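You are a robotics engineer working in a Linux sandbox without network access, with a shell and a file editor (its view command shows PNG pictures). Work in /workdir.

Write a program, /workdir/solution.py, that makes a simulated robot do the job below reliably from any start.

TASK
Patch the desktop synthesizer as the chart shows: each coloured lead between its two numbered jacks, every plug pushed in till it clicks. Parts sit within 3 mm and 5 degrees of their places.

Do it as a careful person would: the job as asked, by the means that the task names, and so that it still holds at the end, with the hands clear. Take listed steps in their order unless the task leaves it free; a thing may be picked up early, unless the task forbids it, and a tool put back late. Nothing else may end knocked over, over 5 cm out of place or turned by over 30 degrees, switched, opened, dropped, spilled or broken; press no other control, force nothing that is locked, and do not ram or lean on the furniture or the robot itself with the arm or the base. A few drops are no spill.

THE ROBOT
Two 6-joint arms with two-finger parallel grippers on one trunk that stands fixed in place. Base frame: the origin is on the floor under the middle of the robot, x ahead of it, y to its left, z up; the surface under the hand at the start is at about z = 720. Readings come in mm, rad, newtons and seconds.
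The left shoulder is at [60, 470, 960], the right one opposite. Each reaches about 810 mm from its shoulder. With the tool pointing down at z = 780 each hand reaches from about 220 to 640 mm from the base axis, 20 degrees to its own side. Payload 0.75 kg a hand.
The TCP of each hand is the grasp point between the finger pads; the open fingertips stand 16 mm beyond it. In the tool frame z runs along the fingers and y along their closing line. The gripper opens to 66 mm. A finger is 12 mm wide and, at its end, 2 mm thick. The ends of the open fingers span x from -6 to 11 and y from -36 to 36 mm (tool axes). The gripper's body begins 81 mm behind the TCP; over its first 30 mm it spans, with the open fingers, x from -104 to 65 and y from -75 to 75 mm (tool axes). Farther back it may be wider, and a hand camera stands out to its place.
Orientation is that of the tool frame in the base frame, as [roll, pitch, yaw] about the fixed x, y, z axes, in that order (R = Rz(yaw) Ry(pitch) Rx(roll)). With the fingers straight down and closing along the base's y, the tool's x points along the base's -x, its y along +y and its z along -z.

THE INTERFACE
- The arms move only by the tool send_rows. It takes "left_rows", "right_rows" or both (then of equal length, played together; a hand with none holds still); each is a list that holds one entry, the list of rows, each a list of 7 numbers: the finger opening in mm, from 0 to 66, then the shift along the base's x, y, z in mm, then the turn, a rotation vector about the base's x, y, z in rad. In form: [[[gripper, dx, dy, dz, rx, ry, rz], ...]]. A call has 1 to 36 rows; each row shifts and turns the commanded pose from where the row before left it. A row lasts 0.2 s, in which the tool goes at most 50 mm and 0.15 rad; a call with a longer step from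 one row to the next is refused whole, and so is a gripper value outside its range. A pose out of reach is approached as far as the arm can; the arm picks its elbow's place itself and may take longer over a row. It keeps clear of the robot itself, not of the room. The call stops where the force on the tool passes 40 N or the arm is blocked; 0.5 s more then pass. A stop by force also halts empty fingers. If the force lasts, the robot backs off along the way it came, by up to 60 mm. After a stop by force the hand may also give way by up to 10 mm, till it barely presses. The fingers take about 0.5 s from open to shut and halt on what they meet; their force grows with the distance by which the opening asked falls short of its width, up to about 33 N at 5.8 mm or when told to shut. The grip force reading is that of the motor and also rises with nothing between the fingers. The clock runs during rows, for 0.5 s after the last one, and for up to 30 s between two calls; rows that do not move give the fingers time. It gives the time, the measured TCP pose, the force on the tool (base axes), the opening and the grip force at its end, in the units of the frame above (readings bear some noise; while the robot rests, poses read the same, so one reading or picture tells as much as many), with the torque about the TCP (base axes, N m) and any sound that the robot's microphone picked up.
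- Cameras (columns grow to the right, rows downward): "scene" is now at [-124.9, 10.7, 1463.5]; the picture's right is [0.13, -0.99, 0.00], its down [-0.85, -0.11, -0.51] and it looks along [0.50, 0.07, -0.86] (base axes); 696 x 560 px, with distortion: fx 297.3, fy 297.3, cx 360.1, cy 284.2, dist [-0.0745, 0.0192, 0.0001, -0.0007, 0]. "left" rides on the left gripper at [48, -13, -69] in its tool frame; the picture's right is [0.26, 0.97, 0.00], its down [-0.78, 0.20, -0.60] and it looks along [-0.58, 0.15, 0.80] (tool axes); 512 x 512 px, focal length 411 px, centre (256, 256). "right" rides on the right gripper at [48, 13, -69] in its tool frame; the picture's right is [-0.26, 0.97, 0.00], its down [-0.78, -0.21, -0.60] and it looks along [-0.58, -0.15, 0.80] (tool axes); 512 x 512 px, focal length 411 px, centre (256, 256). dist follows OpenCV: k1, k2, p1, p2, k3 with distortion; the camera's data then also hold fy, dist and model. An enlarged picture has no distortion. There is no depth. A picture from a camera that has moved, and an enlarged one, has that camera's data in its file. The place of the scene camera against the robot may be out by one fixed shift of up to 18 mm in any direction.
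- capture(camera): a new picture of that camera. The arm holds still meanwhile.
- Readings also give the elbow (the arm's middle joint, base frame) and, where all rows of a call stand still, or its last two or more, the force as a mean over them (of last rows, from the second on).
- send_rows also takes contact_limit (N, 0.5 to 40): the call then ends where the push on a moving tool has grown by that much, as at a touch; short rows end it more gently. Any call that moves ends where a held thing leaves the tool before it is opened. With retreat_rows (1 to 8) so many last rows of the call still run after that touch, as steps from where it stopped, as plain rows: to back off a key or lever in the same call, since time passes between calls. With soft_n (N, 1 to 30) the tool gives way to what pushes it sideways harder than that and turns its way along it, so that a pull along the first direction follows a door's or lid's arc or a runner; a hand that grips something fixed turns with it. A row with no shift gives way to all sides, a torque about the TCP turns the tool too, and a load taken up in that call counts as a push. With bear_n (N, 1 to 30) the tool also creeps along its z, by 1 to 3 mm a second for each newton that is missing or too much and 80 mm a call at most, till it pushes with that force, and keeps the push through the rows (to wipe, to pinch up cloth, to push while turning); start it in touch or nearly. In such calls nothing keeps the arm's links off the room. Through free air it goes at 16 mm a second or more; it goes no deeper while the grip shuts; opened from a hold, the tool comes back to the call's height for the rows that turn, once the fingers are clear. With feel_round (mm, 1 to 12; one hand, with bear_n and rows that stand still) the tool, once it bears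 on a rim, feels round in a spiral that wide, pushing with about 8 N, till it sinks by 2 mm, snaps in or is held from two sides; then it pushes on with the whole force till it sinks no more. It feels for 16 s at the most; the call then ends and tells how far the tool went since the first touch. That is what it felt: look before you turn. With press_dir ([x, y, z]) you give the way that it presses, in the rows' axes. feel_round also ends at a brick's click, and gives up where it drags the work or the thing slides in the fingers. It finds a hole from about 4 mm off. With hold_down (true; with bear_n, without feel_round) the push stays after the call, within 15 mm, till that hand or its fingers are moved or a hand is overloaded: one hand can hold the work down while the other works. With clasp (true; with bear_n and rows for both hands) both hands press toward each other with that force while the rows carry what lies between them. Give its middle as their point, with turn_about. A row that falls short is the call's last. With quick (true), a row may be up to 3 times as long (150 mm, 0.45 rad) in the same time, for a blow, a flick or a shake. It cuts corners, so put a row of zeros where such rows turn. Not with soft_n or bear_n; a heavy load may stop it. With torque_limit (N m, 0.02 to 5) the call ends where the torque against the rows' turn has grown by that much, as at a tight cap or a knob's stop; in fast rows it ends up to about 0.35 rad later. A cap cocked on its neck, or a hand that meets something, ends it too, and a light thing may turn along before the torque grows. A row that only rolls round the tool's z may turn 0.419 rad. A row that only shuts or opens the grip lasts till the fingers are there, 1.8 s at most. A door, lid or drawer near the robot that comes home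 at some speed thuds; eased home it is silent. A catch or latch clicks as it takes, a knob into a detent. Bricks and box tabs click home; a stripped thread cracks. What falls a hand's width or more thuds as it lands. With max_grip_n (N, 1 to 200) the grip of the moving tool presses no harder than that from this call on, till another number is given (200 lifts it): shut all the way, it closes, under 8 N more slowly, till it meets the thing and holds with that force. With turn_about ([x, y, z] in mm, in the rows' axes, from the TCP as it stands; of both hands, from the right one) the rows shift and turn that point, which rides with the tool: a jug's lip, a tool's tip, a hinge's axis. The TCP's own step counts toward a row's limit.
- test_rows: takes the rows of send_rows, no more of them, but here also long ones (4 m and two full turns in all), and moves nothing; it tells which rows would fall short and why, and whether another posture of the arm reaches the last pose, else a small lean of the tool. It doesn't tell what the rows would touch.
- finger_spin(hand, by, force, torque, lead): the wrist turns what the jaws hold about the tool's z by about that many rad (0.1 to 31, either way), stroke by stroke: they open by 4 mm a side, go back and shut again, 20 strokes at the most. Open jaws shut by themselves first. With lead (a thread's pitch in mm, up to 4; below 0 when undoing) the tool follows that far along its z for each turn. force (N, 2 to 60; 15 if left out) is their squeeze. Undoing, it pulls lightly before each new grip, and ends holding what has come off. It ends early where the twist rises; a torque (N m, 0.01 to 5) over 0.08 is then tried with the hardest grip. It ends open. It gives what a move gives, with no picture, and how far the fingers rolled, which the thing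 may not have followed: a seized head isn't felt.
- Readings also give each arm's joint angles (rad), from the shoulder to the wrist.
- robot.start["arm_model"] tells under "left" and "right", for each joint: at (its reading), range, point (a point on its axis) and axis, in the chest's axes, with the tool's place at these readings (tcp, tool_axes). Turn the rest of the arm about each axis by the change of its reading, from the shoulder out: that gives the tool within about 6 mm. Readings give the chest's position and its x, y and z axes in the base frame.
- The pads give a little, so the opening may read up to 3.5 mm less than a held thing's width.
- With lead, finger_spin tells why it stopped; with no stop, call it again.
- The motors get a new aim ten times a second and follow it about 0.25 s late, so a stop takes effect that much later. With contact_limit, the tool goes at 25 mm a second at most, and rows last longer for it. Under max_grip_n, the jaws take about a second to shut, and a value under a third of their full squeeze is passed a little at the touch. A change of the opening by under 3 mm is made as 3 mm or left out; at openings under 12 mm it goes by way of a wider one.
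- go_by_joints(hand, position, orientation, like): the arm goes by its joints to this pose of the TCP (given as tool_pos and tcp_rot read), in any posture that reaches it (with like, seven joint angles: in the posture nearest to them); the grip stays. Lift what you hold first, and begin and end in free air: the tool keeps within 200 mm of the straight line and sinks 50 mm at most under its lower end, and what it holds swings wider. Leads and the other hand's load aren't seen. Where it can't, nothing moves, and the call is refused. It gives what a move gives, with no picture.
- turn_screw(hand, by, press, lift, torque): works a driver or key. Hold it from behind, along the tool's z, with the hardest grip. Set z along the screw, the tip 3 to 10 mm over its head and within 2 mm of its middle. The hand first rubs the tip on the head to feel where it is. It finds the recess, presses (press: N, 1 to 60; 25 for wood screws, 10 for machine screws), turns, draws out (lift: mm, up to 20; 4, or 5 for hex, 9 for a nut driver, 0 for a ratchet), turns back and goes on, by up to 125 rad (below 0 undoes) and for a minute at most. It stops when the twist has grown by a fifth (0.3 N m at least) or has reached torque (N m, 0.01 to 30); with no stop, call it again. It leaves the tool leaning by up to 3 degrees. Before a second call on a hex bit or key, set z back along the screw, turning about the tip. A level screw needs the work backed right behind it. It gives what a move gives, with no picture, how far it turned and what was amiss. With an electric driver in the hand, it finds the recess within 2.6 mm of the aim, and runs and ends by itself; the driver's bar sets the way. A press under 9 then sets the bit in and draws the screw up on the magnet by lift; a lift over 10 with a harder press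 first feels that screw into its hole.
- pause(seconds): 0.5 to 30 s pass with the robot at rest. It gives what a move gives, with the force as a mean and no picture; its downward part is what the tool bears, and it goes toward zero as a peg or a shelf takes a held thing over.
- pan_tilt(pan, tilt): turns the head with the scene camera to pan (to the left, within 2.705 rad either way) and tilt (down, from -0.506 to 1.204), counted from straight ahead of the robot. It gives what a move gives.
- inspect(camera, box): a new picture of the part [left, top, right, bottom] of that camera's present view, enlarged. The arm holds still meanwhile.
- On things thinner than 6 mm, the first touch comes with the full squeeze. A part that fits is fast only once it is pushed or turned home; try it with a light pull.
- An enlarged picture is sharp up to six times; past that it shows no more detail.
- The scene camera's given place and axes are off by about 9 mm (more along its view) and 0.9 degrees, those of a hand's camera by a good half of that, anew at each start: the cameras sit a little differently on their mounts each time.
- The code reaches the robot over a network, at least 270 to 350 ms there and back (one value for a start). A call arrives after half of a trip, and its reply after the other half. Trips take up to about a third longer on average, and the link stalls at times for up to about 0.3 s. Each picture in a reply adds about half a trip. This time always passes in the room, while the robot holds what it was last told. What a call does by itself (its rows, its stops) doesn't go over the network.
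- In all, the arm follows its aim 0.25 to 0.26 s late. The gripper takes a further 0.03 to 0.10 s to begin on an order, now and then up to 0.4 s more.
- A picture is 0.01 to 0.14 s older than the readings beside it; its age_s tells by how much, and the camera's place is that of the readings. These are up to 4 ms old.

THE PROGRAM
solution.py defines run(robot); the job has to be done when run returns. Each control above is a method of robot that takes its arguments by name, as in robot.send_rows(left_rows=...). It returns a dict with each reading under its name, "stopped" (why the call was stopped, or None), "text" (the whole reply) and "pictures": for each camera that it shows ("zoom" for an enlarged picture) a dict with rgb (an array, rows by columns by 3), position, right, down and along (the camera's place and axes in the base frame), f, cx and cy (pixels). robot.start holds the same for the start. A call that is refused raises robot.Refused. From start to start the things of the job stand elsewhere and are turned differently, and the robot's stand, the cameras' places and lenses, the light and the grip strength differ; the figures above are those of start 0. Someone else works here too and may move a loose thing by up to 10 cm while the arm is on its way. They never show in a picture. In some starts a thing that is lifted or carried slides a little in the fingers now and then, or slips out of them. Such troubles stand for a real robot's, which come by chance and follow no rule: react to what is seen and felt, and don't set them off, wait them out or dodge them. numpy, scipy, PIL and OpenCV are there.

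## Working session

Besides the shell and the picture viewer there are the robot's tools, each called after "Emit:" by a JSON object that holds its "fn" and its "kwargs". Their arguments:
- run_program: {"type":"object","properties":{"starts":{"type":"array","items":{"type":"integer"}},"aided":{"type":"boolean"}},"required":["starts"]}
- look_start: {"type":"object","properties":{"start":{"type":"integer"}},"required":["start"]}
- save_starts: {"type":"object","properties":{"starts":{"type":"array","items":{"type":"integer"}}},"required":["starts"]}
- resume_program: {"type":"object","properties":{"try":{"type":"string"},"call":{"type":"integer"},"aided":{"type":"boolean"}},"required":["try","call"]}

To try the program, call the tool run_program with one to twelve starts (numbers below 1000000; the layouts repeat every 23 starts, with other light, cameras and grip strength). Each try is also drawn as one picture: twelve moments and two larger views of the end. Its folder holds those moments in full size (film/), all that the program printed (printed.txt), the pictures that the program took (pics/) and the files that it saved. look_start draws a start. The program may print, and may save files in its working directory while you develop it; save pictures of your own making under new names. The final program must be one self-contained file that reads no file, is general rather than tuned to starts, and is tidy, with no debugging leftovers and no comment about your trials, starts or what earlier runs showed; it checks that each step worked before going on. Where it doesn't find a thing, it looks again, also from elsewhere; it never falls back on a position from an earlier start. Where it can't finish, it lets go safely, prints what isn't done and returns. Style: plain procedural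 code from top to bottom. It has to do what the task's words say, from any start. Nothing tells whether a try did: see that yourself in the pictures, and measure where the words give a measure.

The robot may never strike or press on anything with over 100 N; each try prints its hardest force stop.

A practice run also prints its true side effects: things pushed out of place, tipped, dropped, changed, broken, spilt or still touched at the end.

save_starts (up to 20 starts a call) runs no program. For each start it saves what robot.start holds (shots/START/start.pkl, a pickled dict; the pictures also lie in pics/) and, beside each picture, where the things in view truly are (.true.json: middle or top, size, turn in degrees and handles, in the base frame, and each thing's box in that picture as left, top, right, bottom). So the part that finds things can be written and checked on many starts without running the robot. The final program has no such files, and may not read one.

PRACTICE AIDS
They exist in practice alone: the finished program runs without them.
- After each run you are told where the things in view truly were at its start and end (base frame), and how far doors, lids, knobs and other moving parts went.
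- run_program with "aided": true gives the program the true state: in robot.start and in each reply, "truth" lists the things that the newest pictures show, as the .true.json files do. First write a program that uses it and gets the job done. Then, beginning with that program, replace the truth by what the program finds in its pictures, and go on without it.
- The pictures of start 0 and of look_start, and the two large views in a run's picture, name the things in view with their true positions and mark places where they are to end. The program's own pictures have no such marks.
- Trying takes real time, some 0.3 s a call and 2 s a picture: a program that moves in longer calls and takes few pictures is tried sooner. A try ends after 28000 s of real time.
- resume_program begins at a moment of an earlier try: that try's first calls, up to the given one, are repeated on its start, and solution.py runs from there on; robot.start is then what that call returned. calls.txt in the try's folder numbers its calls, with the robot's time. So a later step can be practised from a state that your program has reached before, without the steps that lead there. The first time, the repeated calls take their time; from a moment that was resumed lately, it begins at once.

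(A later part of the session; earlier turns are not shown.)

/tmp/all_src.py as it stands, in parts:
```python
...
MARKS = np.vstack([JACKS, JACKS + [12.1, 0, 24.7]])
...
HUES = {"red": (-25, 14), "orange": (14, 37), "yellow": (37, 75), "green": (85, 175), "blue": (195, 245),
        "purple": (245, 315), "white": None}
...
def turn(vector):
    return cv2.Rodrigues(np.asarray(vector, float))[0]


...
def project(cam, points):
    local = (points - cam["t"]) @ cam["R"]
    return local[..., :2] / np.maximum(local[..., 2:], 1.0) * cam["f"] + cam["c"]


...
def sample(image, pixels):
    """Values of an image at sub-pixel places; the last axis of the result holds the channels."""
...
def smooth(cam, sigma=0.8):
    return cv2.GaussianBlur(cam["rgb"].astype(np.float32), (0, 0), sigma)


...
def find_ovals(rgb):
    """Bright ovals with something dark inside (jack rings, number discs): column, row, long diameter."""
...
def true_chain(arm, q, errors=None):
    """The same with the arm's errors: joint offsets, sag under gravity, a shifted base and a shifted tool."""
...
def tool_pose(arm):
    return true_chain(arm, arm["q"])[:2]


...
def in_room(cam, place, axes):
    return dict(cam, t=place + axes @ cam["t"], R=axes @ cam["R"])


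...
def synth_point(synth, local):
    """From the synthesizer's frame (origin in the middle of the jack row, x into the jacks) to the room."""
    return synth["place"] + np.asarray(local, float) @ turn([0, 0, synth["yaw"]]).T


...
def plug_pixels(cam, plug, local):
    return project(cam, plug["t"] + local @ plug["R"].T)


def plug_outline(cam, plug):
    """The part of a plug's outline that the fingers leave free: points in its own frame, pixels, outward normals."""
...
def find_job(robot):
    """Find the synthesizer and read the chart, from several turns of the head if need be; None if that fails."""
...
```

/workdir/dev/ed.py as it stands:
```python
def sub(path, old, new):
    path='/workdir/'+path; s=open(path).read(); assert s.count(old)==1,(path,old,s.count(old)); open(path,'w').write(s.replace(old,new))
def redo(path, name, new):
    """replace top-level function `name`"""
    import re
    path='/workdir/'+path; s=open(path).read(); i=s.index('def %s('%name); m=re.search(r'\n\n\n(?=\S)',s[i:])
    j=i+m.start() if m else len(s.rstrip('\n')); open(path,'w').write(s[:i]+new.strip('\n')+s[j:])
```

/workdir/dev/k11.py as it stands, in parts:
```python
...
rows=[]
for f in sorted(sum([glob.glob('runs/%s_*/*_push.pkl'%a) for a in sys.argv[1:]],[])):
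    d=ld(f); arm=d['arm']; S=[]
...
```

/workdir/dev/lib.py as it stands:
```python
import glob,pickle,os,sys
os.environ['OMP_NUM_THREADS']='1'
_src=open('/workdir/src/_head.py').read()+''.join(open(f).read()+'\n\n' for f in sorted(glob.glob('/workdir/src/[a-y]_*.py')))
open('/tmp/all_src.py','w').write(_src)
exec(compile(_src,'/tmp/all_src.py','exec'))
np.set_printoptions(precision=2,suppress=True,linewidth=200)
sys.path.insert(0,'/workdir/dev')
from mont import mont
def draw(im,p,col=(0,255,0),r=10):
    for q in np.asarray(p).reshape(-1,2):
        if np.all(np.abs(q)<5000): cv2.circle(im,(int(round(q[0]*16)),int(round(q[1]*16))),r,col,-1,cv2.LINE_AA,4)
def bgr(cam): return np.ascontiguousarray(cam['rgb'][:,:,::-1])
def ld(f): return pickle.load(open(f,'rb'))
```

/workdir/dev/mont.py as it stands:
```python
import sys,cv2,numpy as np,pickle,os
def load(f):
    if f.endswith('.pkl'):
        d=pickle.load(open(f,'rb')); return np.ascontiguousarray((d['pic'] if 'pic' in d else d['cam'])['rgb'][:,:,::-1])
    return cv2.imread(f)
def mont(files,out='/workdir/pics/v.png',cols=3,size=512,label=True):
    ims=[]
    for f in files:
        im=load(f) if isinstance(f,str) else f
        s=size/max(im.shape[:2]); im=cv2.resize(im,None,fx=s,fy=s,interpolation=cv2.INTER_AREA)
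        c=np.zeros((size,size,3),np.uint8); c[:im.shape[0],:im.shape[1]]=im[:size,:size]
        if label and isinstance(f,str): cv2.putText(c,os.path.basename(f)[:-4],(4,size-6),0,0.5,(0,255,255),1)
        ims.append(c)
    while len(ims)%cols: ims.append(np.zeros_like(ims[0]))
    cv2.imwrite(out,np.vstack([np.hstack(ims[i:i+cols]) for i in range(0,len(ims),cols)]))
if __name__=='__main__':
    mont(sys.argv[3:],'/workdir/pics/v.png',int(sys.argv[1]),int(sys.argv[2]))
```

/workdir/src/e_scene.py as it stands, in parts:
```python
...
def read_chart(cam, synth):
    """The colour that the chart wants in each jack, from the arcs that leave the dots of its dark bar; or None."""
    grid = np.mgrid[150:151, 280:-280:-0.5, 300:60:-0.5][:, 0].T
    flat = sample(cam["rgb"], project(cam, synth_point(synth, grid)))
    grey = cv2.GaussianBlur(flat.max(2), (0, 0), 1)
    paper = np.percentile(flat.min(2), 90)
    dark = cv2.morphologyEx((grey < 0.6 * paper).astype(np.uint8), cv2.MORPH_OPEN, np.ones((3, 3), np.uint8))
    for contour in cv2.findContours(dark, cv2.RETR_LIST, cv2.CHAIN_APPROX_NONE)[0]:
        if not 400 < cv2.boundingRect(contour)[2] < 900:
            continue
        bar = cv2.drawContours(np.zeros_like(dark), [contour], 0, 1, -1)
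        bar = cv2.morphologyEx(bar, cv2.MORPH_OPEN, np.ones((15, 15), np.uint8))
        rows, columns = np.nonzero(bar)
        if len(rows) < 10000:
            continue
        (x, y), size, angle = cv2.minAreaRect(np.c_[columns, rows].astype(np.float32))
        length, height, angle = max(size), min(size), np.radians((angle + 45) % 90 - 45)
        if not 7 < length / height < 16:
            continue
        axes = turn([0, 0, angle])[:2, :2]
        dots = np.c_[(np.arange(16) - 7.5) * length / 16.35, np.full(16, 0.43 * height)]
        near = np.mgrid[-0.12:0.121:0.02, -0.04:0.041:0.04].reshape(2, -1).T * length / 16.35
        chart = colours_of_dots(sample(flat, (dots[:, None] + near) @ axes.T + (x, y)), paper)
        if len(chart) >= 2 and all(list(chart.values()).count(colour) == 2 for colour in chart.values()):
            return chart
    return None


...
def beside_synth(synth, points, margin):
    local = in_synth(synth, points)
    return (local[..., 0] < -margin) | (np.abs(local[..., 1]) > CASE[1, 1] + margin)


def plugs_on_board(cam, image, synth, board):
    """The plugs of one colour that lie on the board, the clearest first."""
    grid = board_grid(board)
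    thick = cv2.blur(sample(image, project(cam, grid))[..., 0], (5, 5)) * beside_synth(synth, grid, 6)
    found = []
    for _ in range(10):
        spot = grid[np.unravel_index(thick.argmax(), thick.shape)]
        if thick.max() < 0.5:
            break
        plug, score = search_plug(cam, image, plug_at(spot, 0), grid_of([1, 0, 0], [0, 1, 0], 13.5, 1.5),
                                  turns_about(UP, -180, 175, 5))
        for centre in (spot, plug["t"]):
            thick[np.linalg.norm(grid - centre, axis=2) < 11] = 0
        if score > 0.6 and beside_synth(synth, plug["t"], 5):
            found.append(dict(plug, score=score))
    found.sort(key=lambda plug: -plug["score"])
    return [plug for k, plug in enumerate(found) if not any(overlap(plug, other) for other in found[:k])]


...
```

View /workdir/pics/v.png

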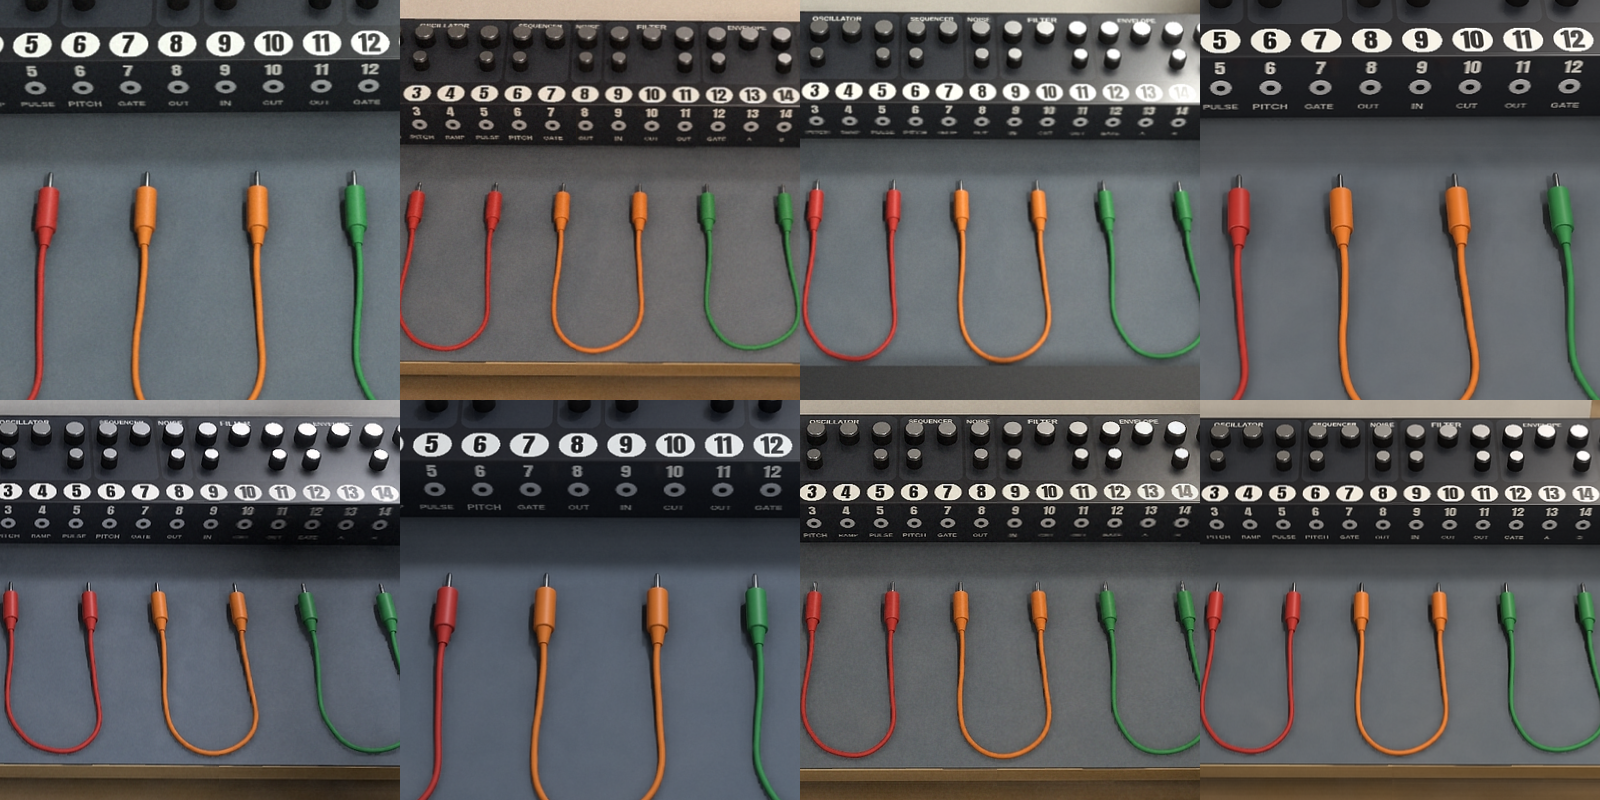

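```bash
cd /workdir && sed -n 20,60p runs/030_start223/trace.txt | cut -c1-200; python3 - <<'E'
import sys; sys.path.insert(0,'dev')
from mont import mont
import cv2
mont([cv2.imread('runs/030_start214/pics/%s.png'%n) for n in ('005_scene','006_zoom','007_zoom','008_zoom','009_zoom','011_scene')],cols=3,size=520)
E
cat shots/7/pics/000_scene.true.json | head -c 2500
```

```text
 lead yellow empty [1, 2] ['[-70.5 391.9 -24. ] y0 p0 1.00', '[-69.6 328.  -24. ] y0 p0 1.00'] {}
 lead white empty [14, 16] ['[ -69.6 -208.6  -24. ] y0 p0 0.92', '[ -69.5 -272.5  -24. ] y0 p0 0.85'] {}
 lead blue empty [5, 9] ['[-69.8 208.  -24. ] y0 p0 1.00', '[-70.  272.1 -24. ] y0 p0 1.00'] {}
 lead green empty [7, 12] ['[-71. -88. -24.] y0 p0 0.99', '[ -71. -152.  -24.] y-3 p0 0.98'] {}
 lead orange empty [10, 13] [] {}
 lead green empty [7, 12] ['[-71. -88. -24.] y0 p0 0.99', '[ -71. -152.  -24.] y-3 p0 0.98'] {}
== green 7 in_jack False [-71. -88. -24.] y0 p0
  arm right (1, 0)
  see 13 None n5 d2.0 s0.06 f0.15 f0.14 f0.11 f0.11 f0.13 #12
survey True [485.9 -57.2 767.4] 0.28 t82 call 45 #13
 lead orange empty [10, 13] [] {}
 lead green empty [7, 12] ['[-71. -88. -24.] y0 p0 0.99', '[ -70.5 -151.9  -24. ] y0 p0 0.97'] {}
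== green 7 in_jack False [-71. -88. -24.] y0 p0
  arm right (1, 0)
  see 13 None n5 d0.3 s0.08 f0.12 f0.09 f0.16 f0.12 f0.10 #14
survey True [485.9 -57.2 767.4] 0.28 t95 call 50 #15
 lead orange empty [10, 13] [] {}
 lead green empty [7, 12] ['[-71. -88. -24.] y0 p0 0.99', '[ -71. -152.  -24.] y-2 p0 0.97'] {}
== green 12 in_jack False [ -71. -152.  -24.] y-2 p0
  arm right (1, 0)
  see 13 None n3 d0.6 s0.08 f0.10 f0.07 f0.14 f0.09 f0.10 #16
survey True [485.9 -57.2 767.4] 0.28 t108 call 55 #17
 lead orange empty [10, 13] [] {}
 lead green empty [7, 12] ['[-71. -88. -24.] y0 p0 0.99', '[ -71. -152.  -24.] y-2 p0 0.98'] {}
== green 12 in_jack False [ -71. -152.  -24.] y-2 p0
  arm right (1, 0)
  see 13 None n3 d0.2 s0.06 f0.14 f0.10 f0.12 f0.10 f0.11 #18
survey True [485.9 -57.2 767.4] 0.28 t120 call 60 #19
 lead orange empty [10, 13] [] {}
 lead green empty [7, 12] ['[-71. -88. -24.] y0 p0 0.99', '[ -71. -152.  -24.] y-2 p0 0.98'] {}
== green 7 in_jack False [-71. -88. -24.] y0 p0
  mount [ 53.8  17.3 -73.9] 0.91
  view 8 d41.5 #20
  view 5 d4.4 #21
  view 6 d1.7 #22
  view 5 d1.2 #23
  view 7 d0.7 #24
calibrate right True [0.44, 0.29, 0.42, 0.35, 0.17] [ 17.2  33.6 -14.3]
  arm right (1, 1)
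  see 13 None n6 d0.8 s0.12 f0.15 f0.15 f0.17 f0.10 f0.11 #25
survey True [485.9 -57.2 767.4] 0.28 t159 call 80 #26
{"time_s": 0.0, "things": [{"name": "yellow synth plug", "centre": [354.0, 222.0, 754.0], "size": [12.0, 12.0, 50.0], "yaw": -90.0, "tilt": 90, "foot_top_z": [748.0, 760.0], "box": [194, 362, 199, 380]}, {"name": "yellow synth plug", "centre": [354.0, 158.0, 754.0], "size": [12.0, 12.0, 50.0], "yaw": -90.0, "tilt": 90, "foot_top_z": [748.0, 760.0], "box": [221, 354, 227, 373]}, {"name": "red synth plug", "centre": [354.0, -18.0, 754.0], "size": [12.0, 12.0, 50.0], "yaw": -90.0, "tilt": 90, "foot_top_z": [748.0, 760.0], "box": [293, 335, 300, 353]}, {"name": "red synth plug", "centre": [354.0, -82.0, 754.0], "size": [12.0, 12.0, 50.0], "yaw": -90.0, "tilt": 90, "foot_top_z": [748.0, 760.0], "box": [318, 329, 325, 345]}, {"name": "blue synth plug", "centre": [354.0, 102.0, 754.0], "size": [12.0, 12.0, 50.0], "yaw": -90.0, "tilt": 90, "foot_top_z": [748.0, 760.0], "box": [244, 348, 251, 366]}, {"name": "blue synth plug", "centre": [354.0, 38.0, 754.0], "size": [12.0, 12.0, 50.0], "yaw": -90.0, "tilt": 90, "foot_top_z": [748.0, 760.0], "box": [271, 341, 277, 359]}, {"name": "green synth plug", "centre": [354.0, -258.0, 754.0], "size": [12.0, 12.0, 50.0], "yaw": -90.0, "tilt": 90, "foot_top_z": [748.0, 760.0], "box": [383, 311, 391, 325]}, {"name": "green synth plug", "centre": [354.0, -322.0, 754.0], "size": [12.0, 12.0, 50.0], "yaw": -90.0, "tilt": 90, "foot_top_z": [748.0, 760.0], "box": [405, 305, 414, 320]}, {"name": "orange synth plug", "centre": [354.0, -138.0, 754.0], "size": [12.0, 12.0, 50.0], "yaw": -90.0, "tilt": 90, "foot_top_z": [748.0, 760.0], "box": [340, 322, 347, 338]}, {"name": "orange synth plug", "centre": [354.0, -202.0, 754.0], "size": [12.0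, 12.0, 50.0], "yaw": -90.0, "tilt": 90, "foot_top_z": [748.0, 760.0], "box": [363, 316, 371, 331]}, {"name": "purple synth plug", "centre": [354.0, -498.0, 754.0], "size": [12.0, 12.0, 50.0], "yaw": -90.0, "tilt": 90, "foot_top_z": [748.0, 760.0], "box": [462, 289, 472, 302]}, {"name": "purple synth plug", "centre": [354.0, -562.0, 754.0], "size": [12.0, 12.0, 50.0], "yaw": -90.0, "tilt": 90, "foot_top_z": [748.0, 760.0], "box": [482, 283, 492, 296]}, {"name": "white synth plug", "centre": [354.0, -378.0, 754.0], "size": [12.0, 12.0, 50.0], "yaw": -90.0, "tilt": 90, "foot_top_z": [748.0, 760.0], "box": [424, 299, 433, 314]}, {"name": "white synth plug", "centre": [354.0, -442.0, 754.0], "size": [12.0, 12.0, 50.0], "yaw": -90.0, "tilt": 90, "foot_top_z": [748.0, 760.0], "box": [444, 293, 454, 307]}, {"
```

View /workdir/pics/v.png

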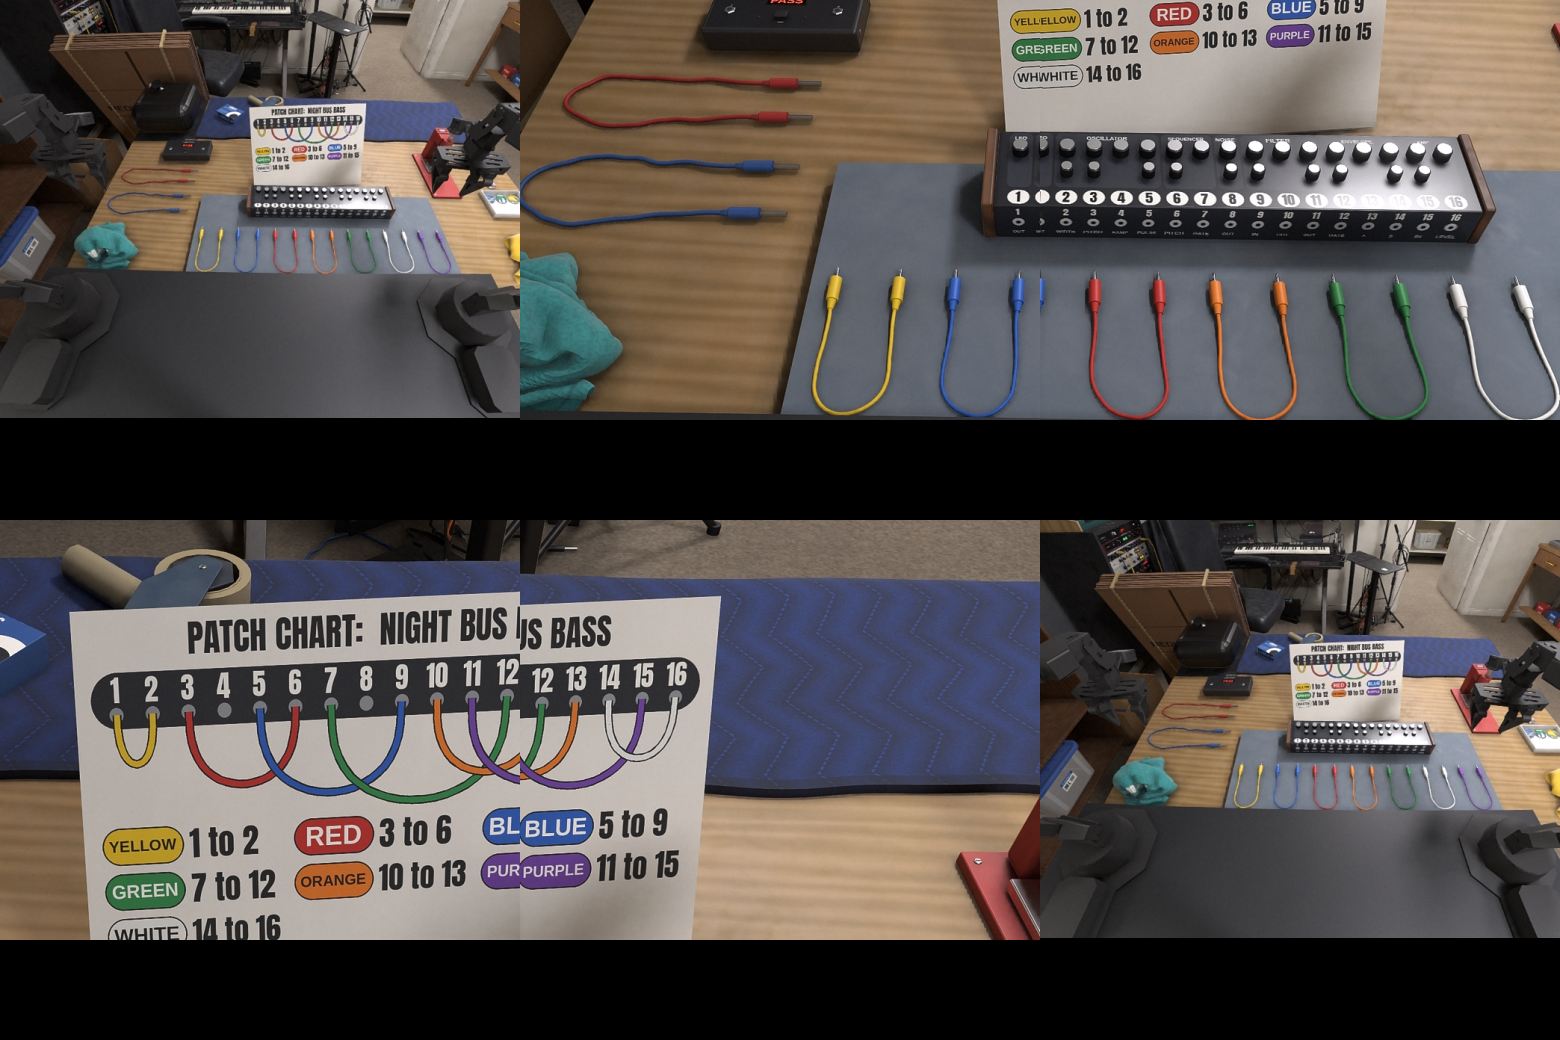

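```bash
cd /workdir && cat runs/030_start214/pics/008_zoom.json; cat >> dev/lib.py <<'E'
import json
from PIL import Image
def pic(path):
    d=json.load(open(path+'.json')); d['rgb']=np.array(Image.open(path+'.png').convert('RGB')); return d
class Replay:
    "stands in for the robot in find_job, from the pictures of a run"
    def __init__(s,run): s.files=[f[:-4] for f in sorted(glob.glob(run+'/pics/*.png')) if not os.path.basename(f).startswith('000')]
    def pan_tilt(s,**k): pass
    def _n(s,name):
        f=s.files.pop(0); assert f.endswith(name),(f,name); return {'pictures':{name:pic(f)}}
    def capture(s,camera): return s._n(camera)
    def inspect(s,camera,box): return s._n('zoom')
E
cat > dev/w2.py <<'E'
exec(open('/workdir/dev/lib.py').read())
_c=colours_of_dots
def colours_of_dots(samples,paper):
    r=_c(samples,paper); print('paper',paper,r)
    for jack,row in enumerate(samples):
        b=np.median(row[np.argsort(row.max(1))[-8:]],0).astype(np.float32); print(jack+1,cv2.cvtColor(b[None,None],cv2.COLOR_RGB2HSV)[0,0],end=';')
    print(); return r
_r=read_chart
ims=[]
def read_chart(cam,synth):
    grid = np.mgrid[150:151, 280:-280:-0.5, 300:60:-0.5][:, 0].T
    ims.append(sample(cam["rgb"], project(cam, synth_point(synth, grid)))[:,:,::-1].copy())
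    return _r(cam,synth)
print(find_job(Replay('runs/030_start214')))
d=ld(glob.glob('runs/030_start223/012_*.pkl')[0]); cam=in_room(d['cam'],*tool_pose(d['arm']))
hsv=cv2.cvtColor(smooth(cam)/255,cv2.COLOR_RGB2HSV); print(sample(hsv,plug_pixels(cam,d['plug'],np.array([[x,yy,0] for x in (-8,0,8) for yy in(-3,0,3)]))))
im=bgr(cam); draw(im,plug_outline(cam,d['plug'])[1])
mont([ims[0],ims[1],im],cols=3,size=520)
E
python3 dev/w2.py
```

```text
{"position": [-112.5, -0.1, 1475.7], "right": [-0.0011, -1.0, 0.0], "down": [-0.7843, 0.0008, -0.6204], "along": [0.6204, -0.0007, -0.7843], "f": 1883.0, "cx": 233.3, "cy": 864.6, "age_s": 0.027}paper 178.0 {0: 'yellow', 1: 'yellow', 2: 'red', 4: 'blue', 5: 'red', 14: 'purple', 15: 'white'}
1 [ 45.87   0.76 182.  ];2 [ 46.13   0.64 186.5 ];3 [  1.92   0.71 154.  ];4 [250.     0.06  47.  ];5 [220.83   0.58 124.5 ];6 [  0.91   0.59 111.  ];7 [240.     0.06  47.  ];8 [240.     0.04  46.  ];9 [217.78   0.26  51.  ];10 [257.14   0.07  48.  ];11 [240.     0.06  48.  ];12 [225.     0.08  49.  ];13 [12.69  0.39 66.5 ];14 [ 0.    0.02 61.  ];15 [269.77   0.49 133.  ];16 [ 32.     0.04 197.5 ];
paper 178.0 {0: 'yellow', 1: 'yellow', 2: 'red', 4: 'blue', 5: 'red', 12: 'red', 14: 'purple', 15: 'white'}
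1 [ 45.54   0.76 182.  ];2 [ 45.43   0.66 184.5 ];3 [  2.18   0.71 154.  ];4 [240.     0.06  47.  ];5 [221.64   0.58 115.5 ];6 [  0.85   0.61 116.  ];7 [240.     0.07  48.5 ];8 [250.     0.06  47.  ];9 [221.38   0.29  50.5 ];10 [257.14   0.07  48.5 ];11 [240.     0.06  47.  ];12 [222.86   0.07  48.  ];13 [12.   0.4 80.5];14 [24.    0.04 67.  ];15 [269.55   0.5  133.  ];16 [ 31.76   0.04 199.5 ];
paper 178.0 {0: 'yellow', 1: 'yellow', 2: 'red', 4: 'blue', 5: 'red', 14: 'purple', 15: 'white'}
1 [ 45.72   0.73 183.  ];2 [ 46.05   0.7  183.5 ];3 [  1.64   0.71 153.5 ];4 [240.     0.06  47.  ];5 [221.7   0.6 118. ];6 [  2.11   0.59 120.5 ];7 [228.     0.05  48.  ];8 [240.     0.09  47.  ];9 [210.     0.26  50.5 ];10 [248.57   0.07  48.  ];11 [240.     0.06  48.  ];12 [240.     0.07  49.  ];13 [14.57  0.5  70.5 ];14 [ 0.    0.03 62.5 ];15 [269.08   0.49 131.5 ];16 [ 25.71   0.04 198.  ];
paper 178.0 {0: 'yellow', 1: 'yellow', 2: 'red', 4: 'blue', 5: 'red', 12: 'orange', 14: 'purple', 15: 'white'}
1 [ 45.63   0.72 182.5 ];2 [ 46.09   0.75 183.5 ];3 [  2.18   0.71 154.  ];4 [260.     0.06  47.  ];5 [222.43   0.59 118.  ];6 [  1.61   0.61 122.5 ];7 [228.     0.05  47.5 ];8 [260.     0.07  46.  ];9 [216.36   0.31  52.5 ];10 [255.     0.08  48.  ];11 [248.57   0.07  47.5 ];12 [240.     0.07  48.  ];13 [20.67  0.61 97.  ];14 [ 0.    0.02 60.5 ];15 [268.95   0.52 138.  ];16 [ 26.25   0.04 197.  ];
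None
[[ 36.31   0.02   0.36]
 [ 54.36   0.01   0.37]
 [ 36.92   0.03   0.36]
 [ 82.8    0.01   0.35]
 [ 99.3    0.01   0.35]
 [ 46.9    0.02   0.35]
 [177.25   0.02   0.33]
 [ 32.45   0.01   0.33]
 [234.06   0.     0.32]]
```

View /workdir/pics/v.png

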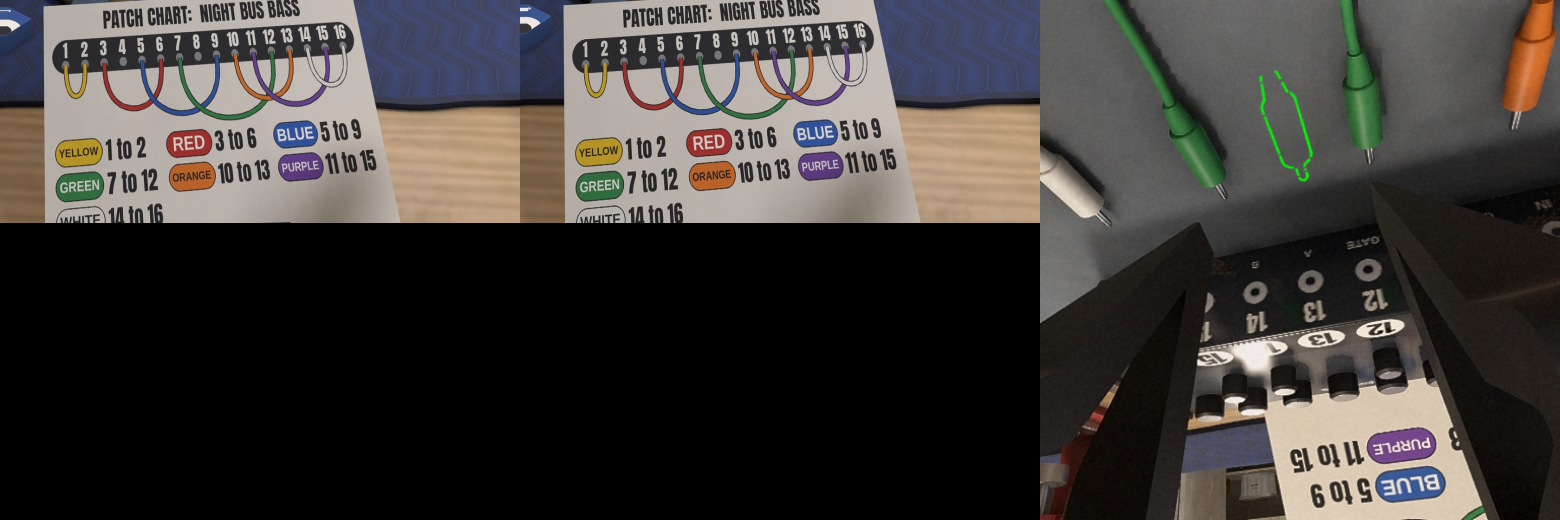

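```bash
cd /workdir && sed -n 1,19p runs/030_start223/trace.txt | cut -c1-160; cat > dev/w3.py <<'E'
exec(open('/workdir/dev/lib.py').read())
ims=[]
for f in sorted(glob.glob('runs/030_start223/*_cal.pkl'))[:10]:
    d=ld(f); arm=d['arm']; im=bgr(d['cam']); marks=synth_point(d['synth'],MARKS)
    draw(im,find_ovals(d['cam']['rgb'])[:,:2],(255,0,0),70)
    draw(im,project(in_room(d['cam'],*tool_pose(arm)),marks),(0,255,0),40)
    draw(im,project(in_room(d['cam'],*true_chain(arm,arm['q'],np.zeros(19))[:2]),marks),(0,0,255),40)
    ims.append(im)
mont(ims,cols=5,size=380)
E
python3 dev/w3.py; grep -h "^calibrate" runs/0{25,26,27,28,29,30}_*/trace.txt | sed 's/\[.*\] \[/[/' | sort | column -c 200
```

```text
job ({'place': array([485.9, -57.2, 767.4]), 'yaw': np.float64(0.004834362535640389), 'levelling': array([ 0.,  0.,  0., -0., -0.,  0.])}, {0: 'yellow', 1: 'yel
  mount [ 47.6 -19.3 -73.1] 0.86
  view 5 d18.7 #1
  view 6 d1.9 #2
  view 9 d1.0 #3
  view 8 d2.2 #4
  view 7 d1.1 #5
calibrate left True [0.44, 0.17, 0.43, 0.29, 0.13] [12.7 12.6 -9.7]
  mount [ 53.8  17.4 -74. ] 0.93
  view 6 d41.6 #6
  view 5 d4.3 #7
  view 6 d1.3 #8
  view 5 d1.7 #9
  view 7 d0.6 #10
calibrate right True [0.63, 0.43, 0.6, 0.81, 0.15] [ 20.   32.4 -10.4]
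survey True [485.9 -57.2 767.4] 0.28 t65 call 40 #11
 lead orange empty [10, 13] [] {}
 lead red empty [3, 6] ['[-70.  152.1 -24. ] y0 p0 1.00', '[-70.   88.1 -24. ] y0 p0 1.00'] {}
 lead purple empty [11, 15] ['[ -71.5 -391.6  -24. ] y0 p0 0.97', '[ -70.5 -327.9  -24. ] y0 p0 0.96'] {}bash: column: command not found
grep: runs/026_*/trace.txt: No such file or directory
grep: runs/027_*/trace.txt: No such file or directory
```

View /workdir/pics/v.png

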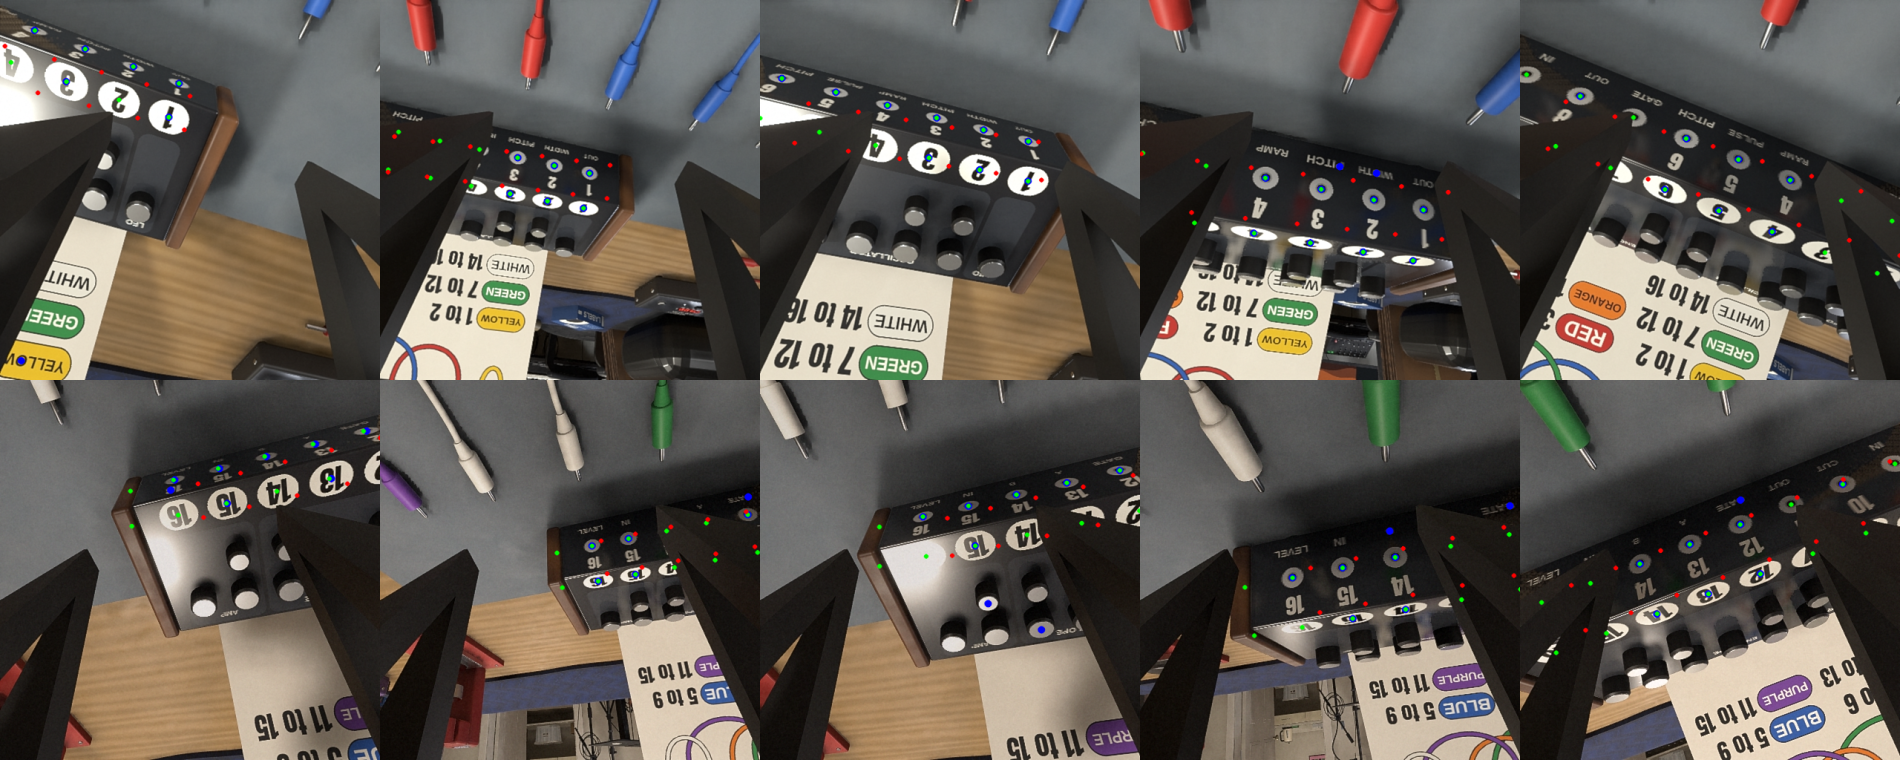

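```bash
cd /workdir && cat > /tmp/e.py <<'E'
exec(open('/workdir/dev/ed.py').read())
sub('src/e_scene.py','''        axes = turn([0, 0, angle])[:2, :2]
        dots = np.c_[(np.arange(16) - 7.5) * length / 16.35, np.full(16, 0.43 * height)]
        near = np.mgrid[-0.12:0.121:0.02, -0.04:0.041:0.04].reshape(2, -1).T * length / 16.35
        chart = colours_of_dots(sample(flat, (dots[:, None] + near) @ axes.T + (x, y)), paper)
        if len(chart) >= 2 and all(list(chart.values()).count(colour) == 2 for colour in chart.values()):
            return chart
    return None
''','''        axes, pitch = turn([0, 0, angle])[:2, :2], length / 16.35
        slide, stretch, bulge = np.mgrid[-0.3:0.31:0.05, 0.97:1.031:0.01, -0.6:0.61:0.05].reshape(3, -1, 1)
        even = np.arange(16) - 7.5
        spacings = (stretch * even + slide + bulge * (1 - (even / 7.5) ** 2)) * pitch
        spots = np.dstack([spacings, np.full(spacings.shape, 0.27 * height)]) @ axes.T + (x, y)
        spacing = spacings[np.log1p(sample(cv2.GaussianBlur(grey, (0, 0), 2.5), spots).astype(float)).sum((1, 2)).argmax()]
        near = np.mgrid[-0.14:0.141:0.02, -0.04:0.041:0.04].reshape(2, -1).T * pitch
        for below in (0.43, 0.5, 0.38):
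            arcs = np.c_[spacing, np.full(16, below * height)][:, None] + near
            chart = colours_of_dots(sample(flat, arcs @ axes.T + (x, y)), paper)
            if sorted(chart.values()) == sorted(2 * list(HUES)):
                return chart
    return None
''')
sub('src/e_scene.py','''    thick = cv2.blur(sample(image, project(cam, grid))[..., 0], (5, 5)) * beside_synth(synth, grid, 6)
    found = []
    for _ in range(10):
        spot = grid[np.unravel_index(thick.argmax(), thick.shape)]
        if thick.max() < 0.5:''','''    flat = sample(image, project(cam, grid))[..., 0]
    wide = cv2.dilate(cv2.morphologyEx(cv2.blur(flat, (3, 3)), cv2.MORPH_OPEN, np.ones((5, 25))), np.ones((5, 5)))
    thick = (cv2.blur(flat, (5, 5)) - np.maximum(cv2.blur(flat, (17, 17)), wide)) * beside_synth(synth, grid, 6)
    found = []
    for _ in range(16):
        spot = grid[np.unravel_index(thick.argmax(), thick.shape)]
        if thick.max() < 0.35:''')
E
python3 /tmp/e.py; cat > dev/w4.py <<'E'
exec(open('/workdir/dev/lib.py').read())
want={0:'yellow',1:'yellow',2:'red',4:'blue',5:'red',6:'green',8:'blue',9:'orange',10:'purple',11:'green',12:'orange',13:'white',14:'purple',15:'white'}
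_c=colours_of_dots; L=[]
def colours_of_dots(s,p): r=_c(s,p); L.append(r==want); return r
for r in sorted(sum([glob.glob('runs/%s_*'%a) for a in sys.argv[1:]],[])):
    L.clear()
    try: j=find_job(Replay(r)); print(r[5:],j and j['chart']==want,L,end=' | ')
    except Exception as e: print(r,'EXC',repr(e)[:60],L)
E
python3 dev/w4.py 023 028 030; ls runs | cut -c1-3 | uniq -c | tr '\n' ' '
```

```text
runs/023_start101 EXC IndexError('pop from empty list') []
runs/023_start102 EXC IndexError('pop from empty list') []
runs/023_start103 EXC IndexError('pop from empty list') []
runs/023_start104 EXC IndexError('pop from empty list') []
runs/023_start105 EXC IndexError('pop from empty list') []
runs/023_start106 EXC IndexError('pop from empty list') []
runs/023_start107 EXC IndexError('pop from empty list') []
runs/023_start108 EXC IndexError('pop from empty list') []
runs/023_start109 EXC IndexError('pop from empty list') []
runs/023_start110 EXC IndexError('pop from empty list') []
runs/023_start111 EXC IndexError('pop from empty list') []
runs/023_start112 EXC IndexError('pop from empty list') []
028_start1 True [True] | 028_start101 True [True] | 028_start102 True [True] | 028_start13 True [False, False, False, True] | 028_start14 True [True] | 028_start20 True [True] | 030_start207 True [True] | 030_start208 True [True] | 030_start209 True [True] | 030_start214 True [True] | 030_start216 True [True] | 030_start220 True [True] | 030_start221 True [True] | 030_start223 True [True] | 030_start227 True [True] |       1 002       1 004       1 005       1 006       1 007       4 008       2 009       1 010       1 011       1 012       1 013       1 014       1 015       1 016       2 017       1 018       2 019       1 020       1 021       4 022      12 023       1 024       2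 025       1 026       1 027       6 028       4 029       9 030 
```

```bash
cd /workdir && cat > dev/w2.py <<'E'
exec(open('/workdir/dev/lib.py').read())
_c=colours_of_dots
def colours_of_dots(samples,paper):
    r=_c(samples,paper); print('paper',paper,r)
    fr=sys._getframe(1).f_locals; im=fr['flat'][:260,:,::-1].copy()
    draw(im,fr['arcs'][:,[0,-1]]@fr['axes'].T+(fr['x'],fr['y']),(0,255,0),16); ims.append(im)
    for jack,row in enumerate(samples):
        b=np.median(row[np.argsort(row.max(1))[-8:]],0).astype(np.float32); print(jack+1,cv2.cvtColor(b[None,None],cv2.COLOR_RGB2HSV)[0,0].round(1),end=';')
    print(); return r
ims=[]
for a in sys.argv[1:]: find_job(Replay('runs/'+a))
cv2.imwrite('pics/v.png',np.vstack([ims[0],ims[-2],ims[-1]]))
E
python3 dev/w2.py 028_start13 030_start214
```

```text
paper 202.0 {}
1 [0. 0. 0.];2 [0. 0. 0.];3 [0. 0. 0.];4 [0. 0. 0.];5 [0. 0. 0.];6 [0. 0. 0.];7 [0. 0. 0.];8 [0. 0. 0.];9 [0. 0. 0.];10 [0. 0. 0.];11 [0. 0. 0.];12 [0. 0. 0.];13 [0. 0. 0.];14 [0. 0. 0.];15 [0. 0. 0.];16 [197.1   0.1  41.5];
paper 202.0 {}
1 [0. 0. 0.];2 [0. 0. 0.];3 [0. 0. 0.];4 [0. 0. 0.];5 [0. 0. 0.];6 [0. 0. 0.];7 [0. 0. 0.];8 [0. 0. 0.];9 [0. 0. 0.];10 [0. 0. 0.];11 [0. 0. 0.];12 [0. 0. 0.];13 [0. 0. 0.];14 [0. 0. 0.];15 [0. 0. 0.];16 [220.    0.1  31.5];
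paper 202.0 {}
1 [0. 0. 0.];2 [0. 0. 0.];3 [0. 0. 0.];4 [0. 0. 0.];5 [0. 0. 0.];6 [0. 0. 0.];7 [0. 0. 0.];8 [0. 0. 0.];9 [0. 0. 0.];10 [0. 0. 0.];11 [0. 0. 0.];12 [0. 0. 0.];13 [0. 0. 0.];14 [0. 0. 0.];15 [0. 0. 0.];16 [190.    0.1  44.5];
paper 202.0 {0: 'yellow', 1: 'yellow', 2: 'red', 4: 'blue', 5: 'red', 6: 'green', 8: 'blue', 9: 'orange', 10: 'purple', 11: 'green', 12: 'orange', 13: 'white', 14: 'purple', 15: 'white'}
1 [ 49.3   0.7 194.5];2 [ 49.2   0.7 195.5];3 [  1.9   0.7 163. ];4 [220.    0.1  53. ];5 [219.5   0.7 167. ];6 [  2.1   0.7 167. ];7 [135.7   0.6 128.5];8 [212.7   0.1  54. ];9 [219.5   0.7 170. ];10 [ 26.4   0.8 201. ];11 [264.7   0.5 158. ];12 [136.    0.6 133. ];13 [ 26.1   0.8 205. ];14 [140.   0. 217.];15 [264.1   0.5 160. ];16 [138.5   0.  224. ];
paper 178.0 {0: 'yellow', 1: 'yellow', 2: 'red', 4: 'blue', 5: 'red', 6: 'green', 8: 'blue', 9: 'orange', 10: 'purple', 11: 'green', 12: 'orange', 13: 'white', 14: 'purple', 15: 'white'}
1 [ 45.9   0.8 182. ];2 [ 45.8   0.6 185. ];3 [  1.9   0.7 154. ];4 [260.    0.1  47. ];5 [221.5   0.7 149. ];6 [  1.3   0.7 156. ];7 [133.9   0.5 113. ];8 [240.    0.1  47. ];9 [221.1   0.7 151.5];10 [ 23.8   0.8 190. ];11 [269.2   0.5 137. ];12 [134.4   0.5 115. ];13 [ 24.1   0.8 190. ];14 [ 24.   0. 202.];15 [269.4   0.5 142. ];16 [ 26.7   0.  199. ];
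```

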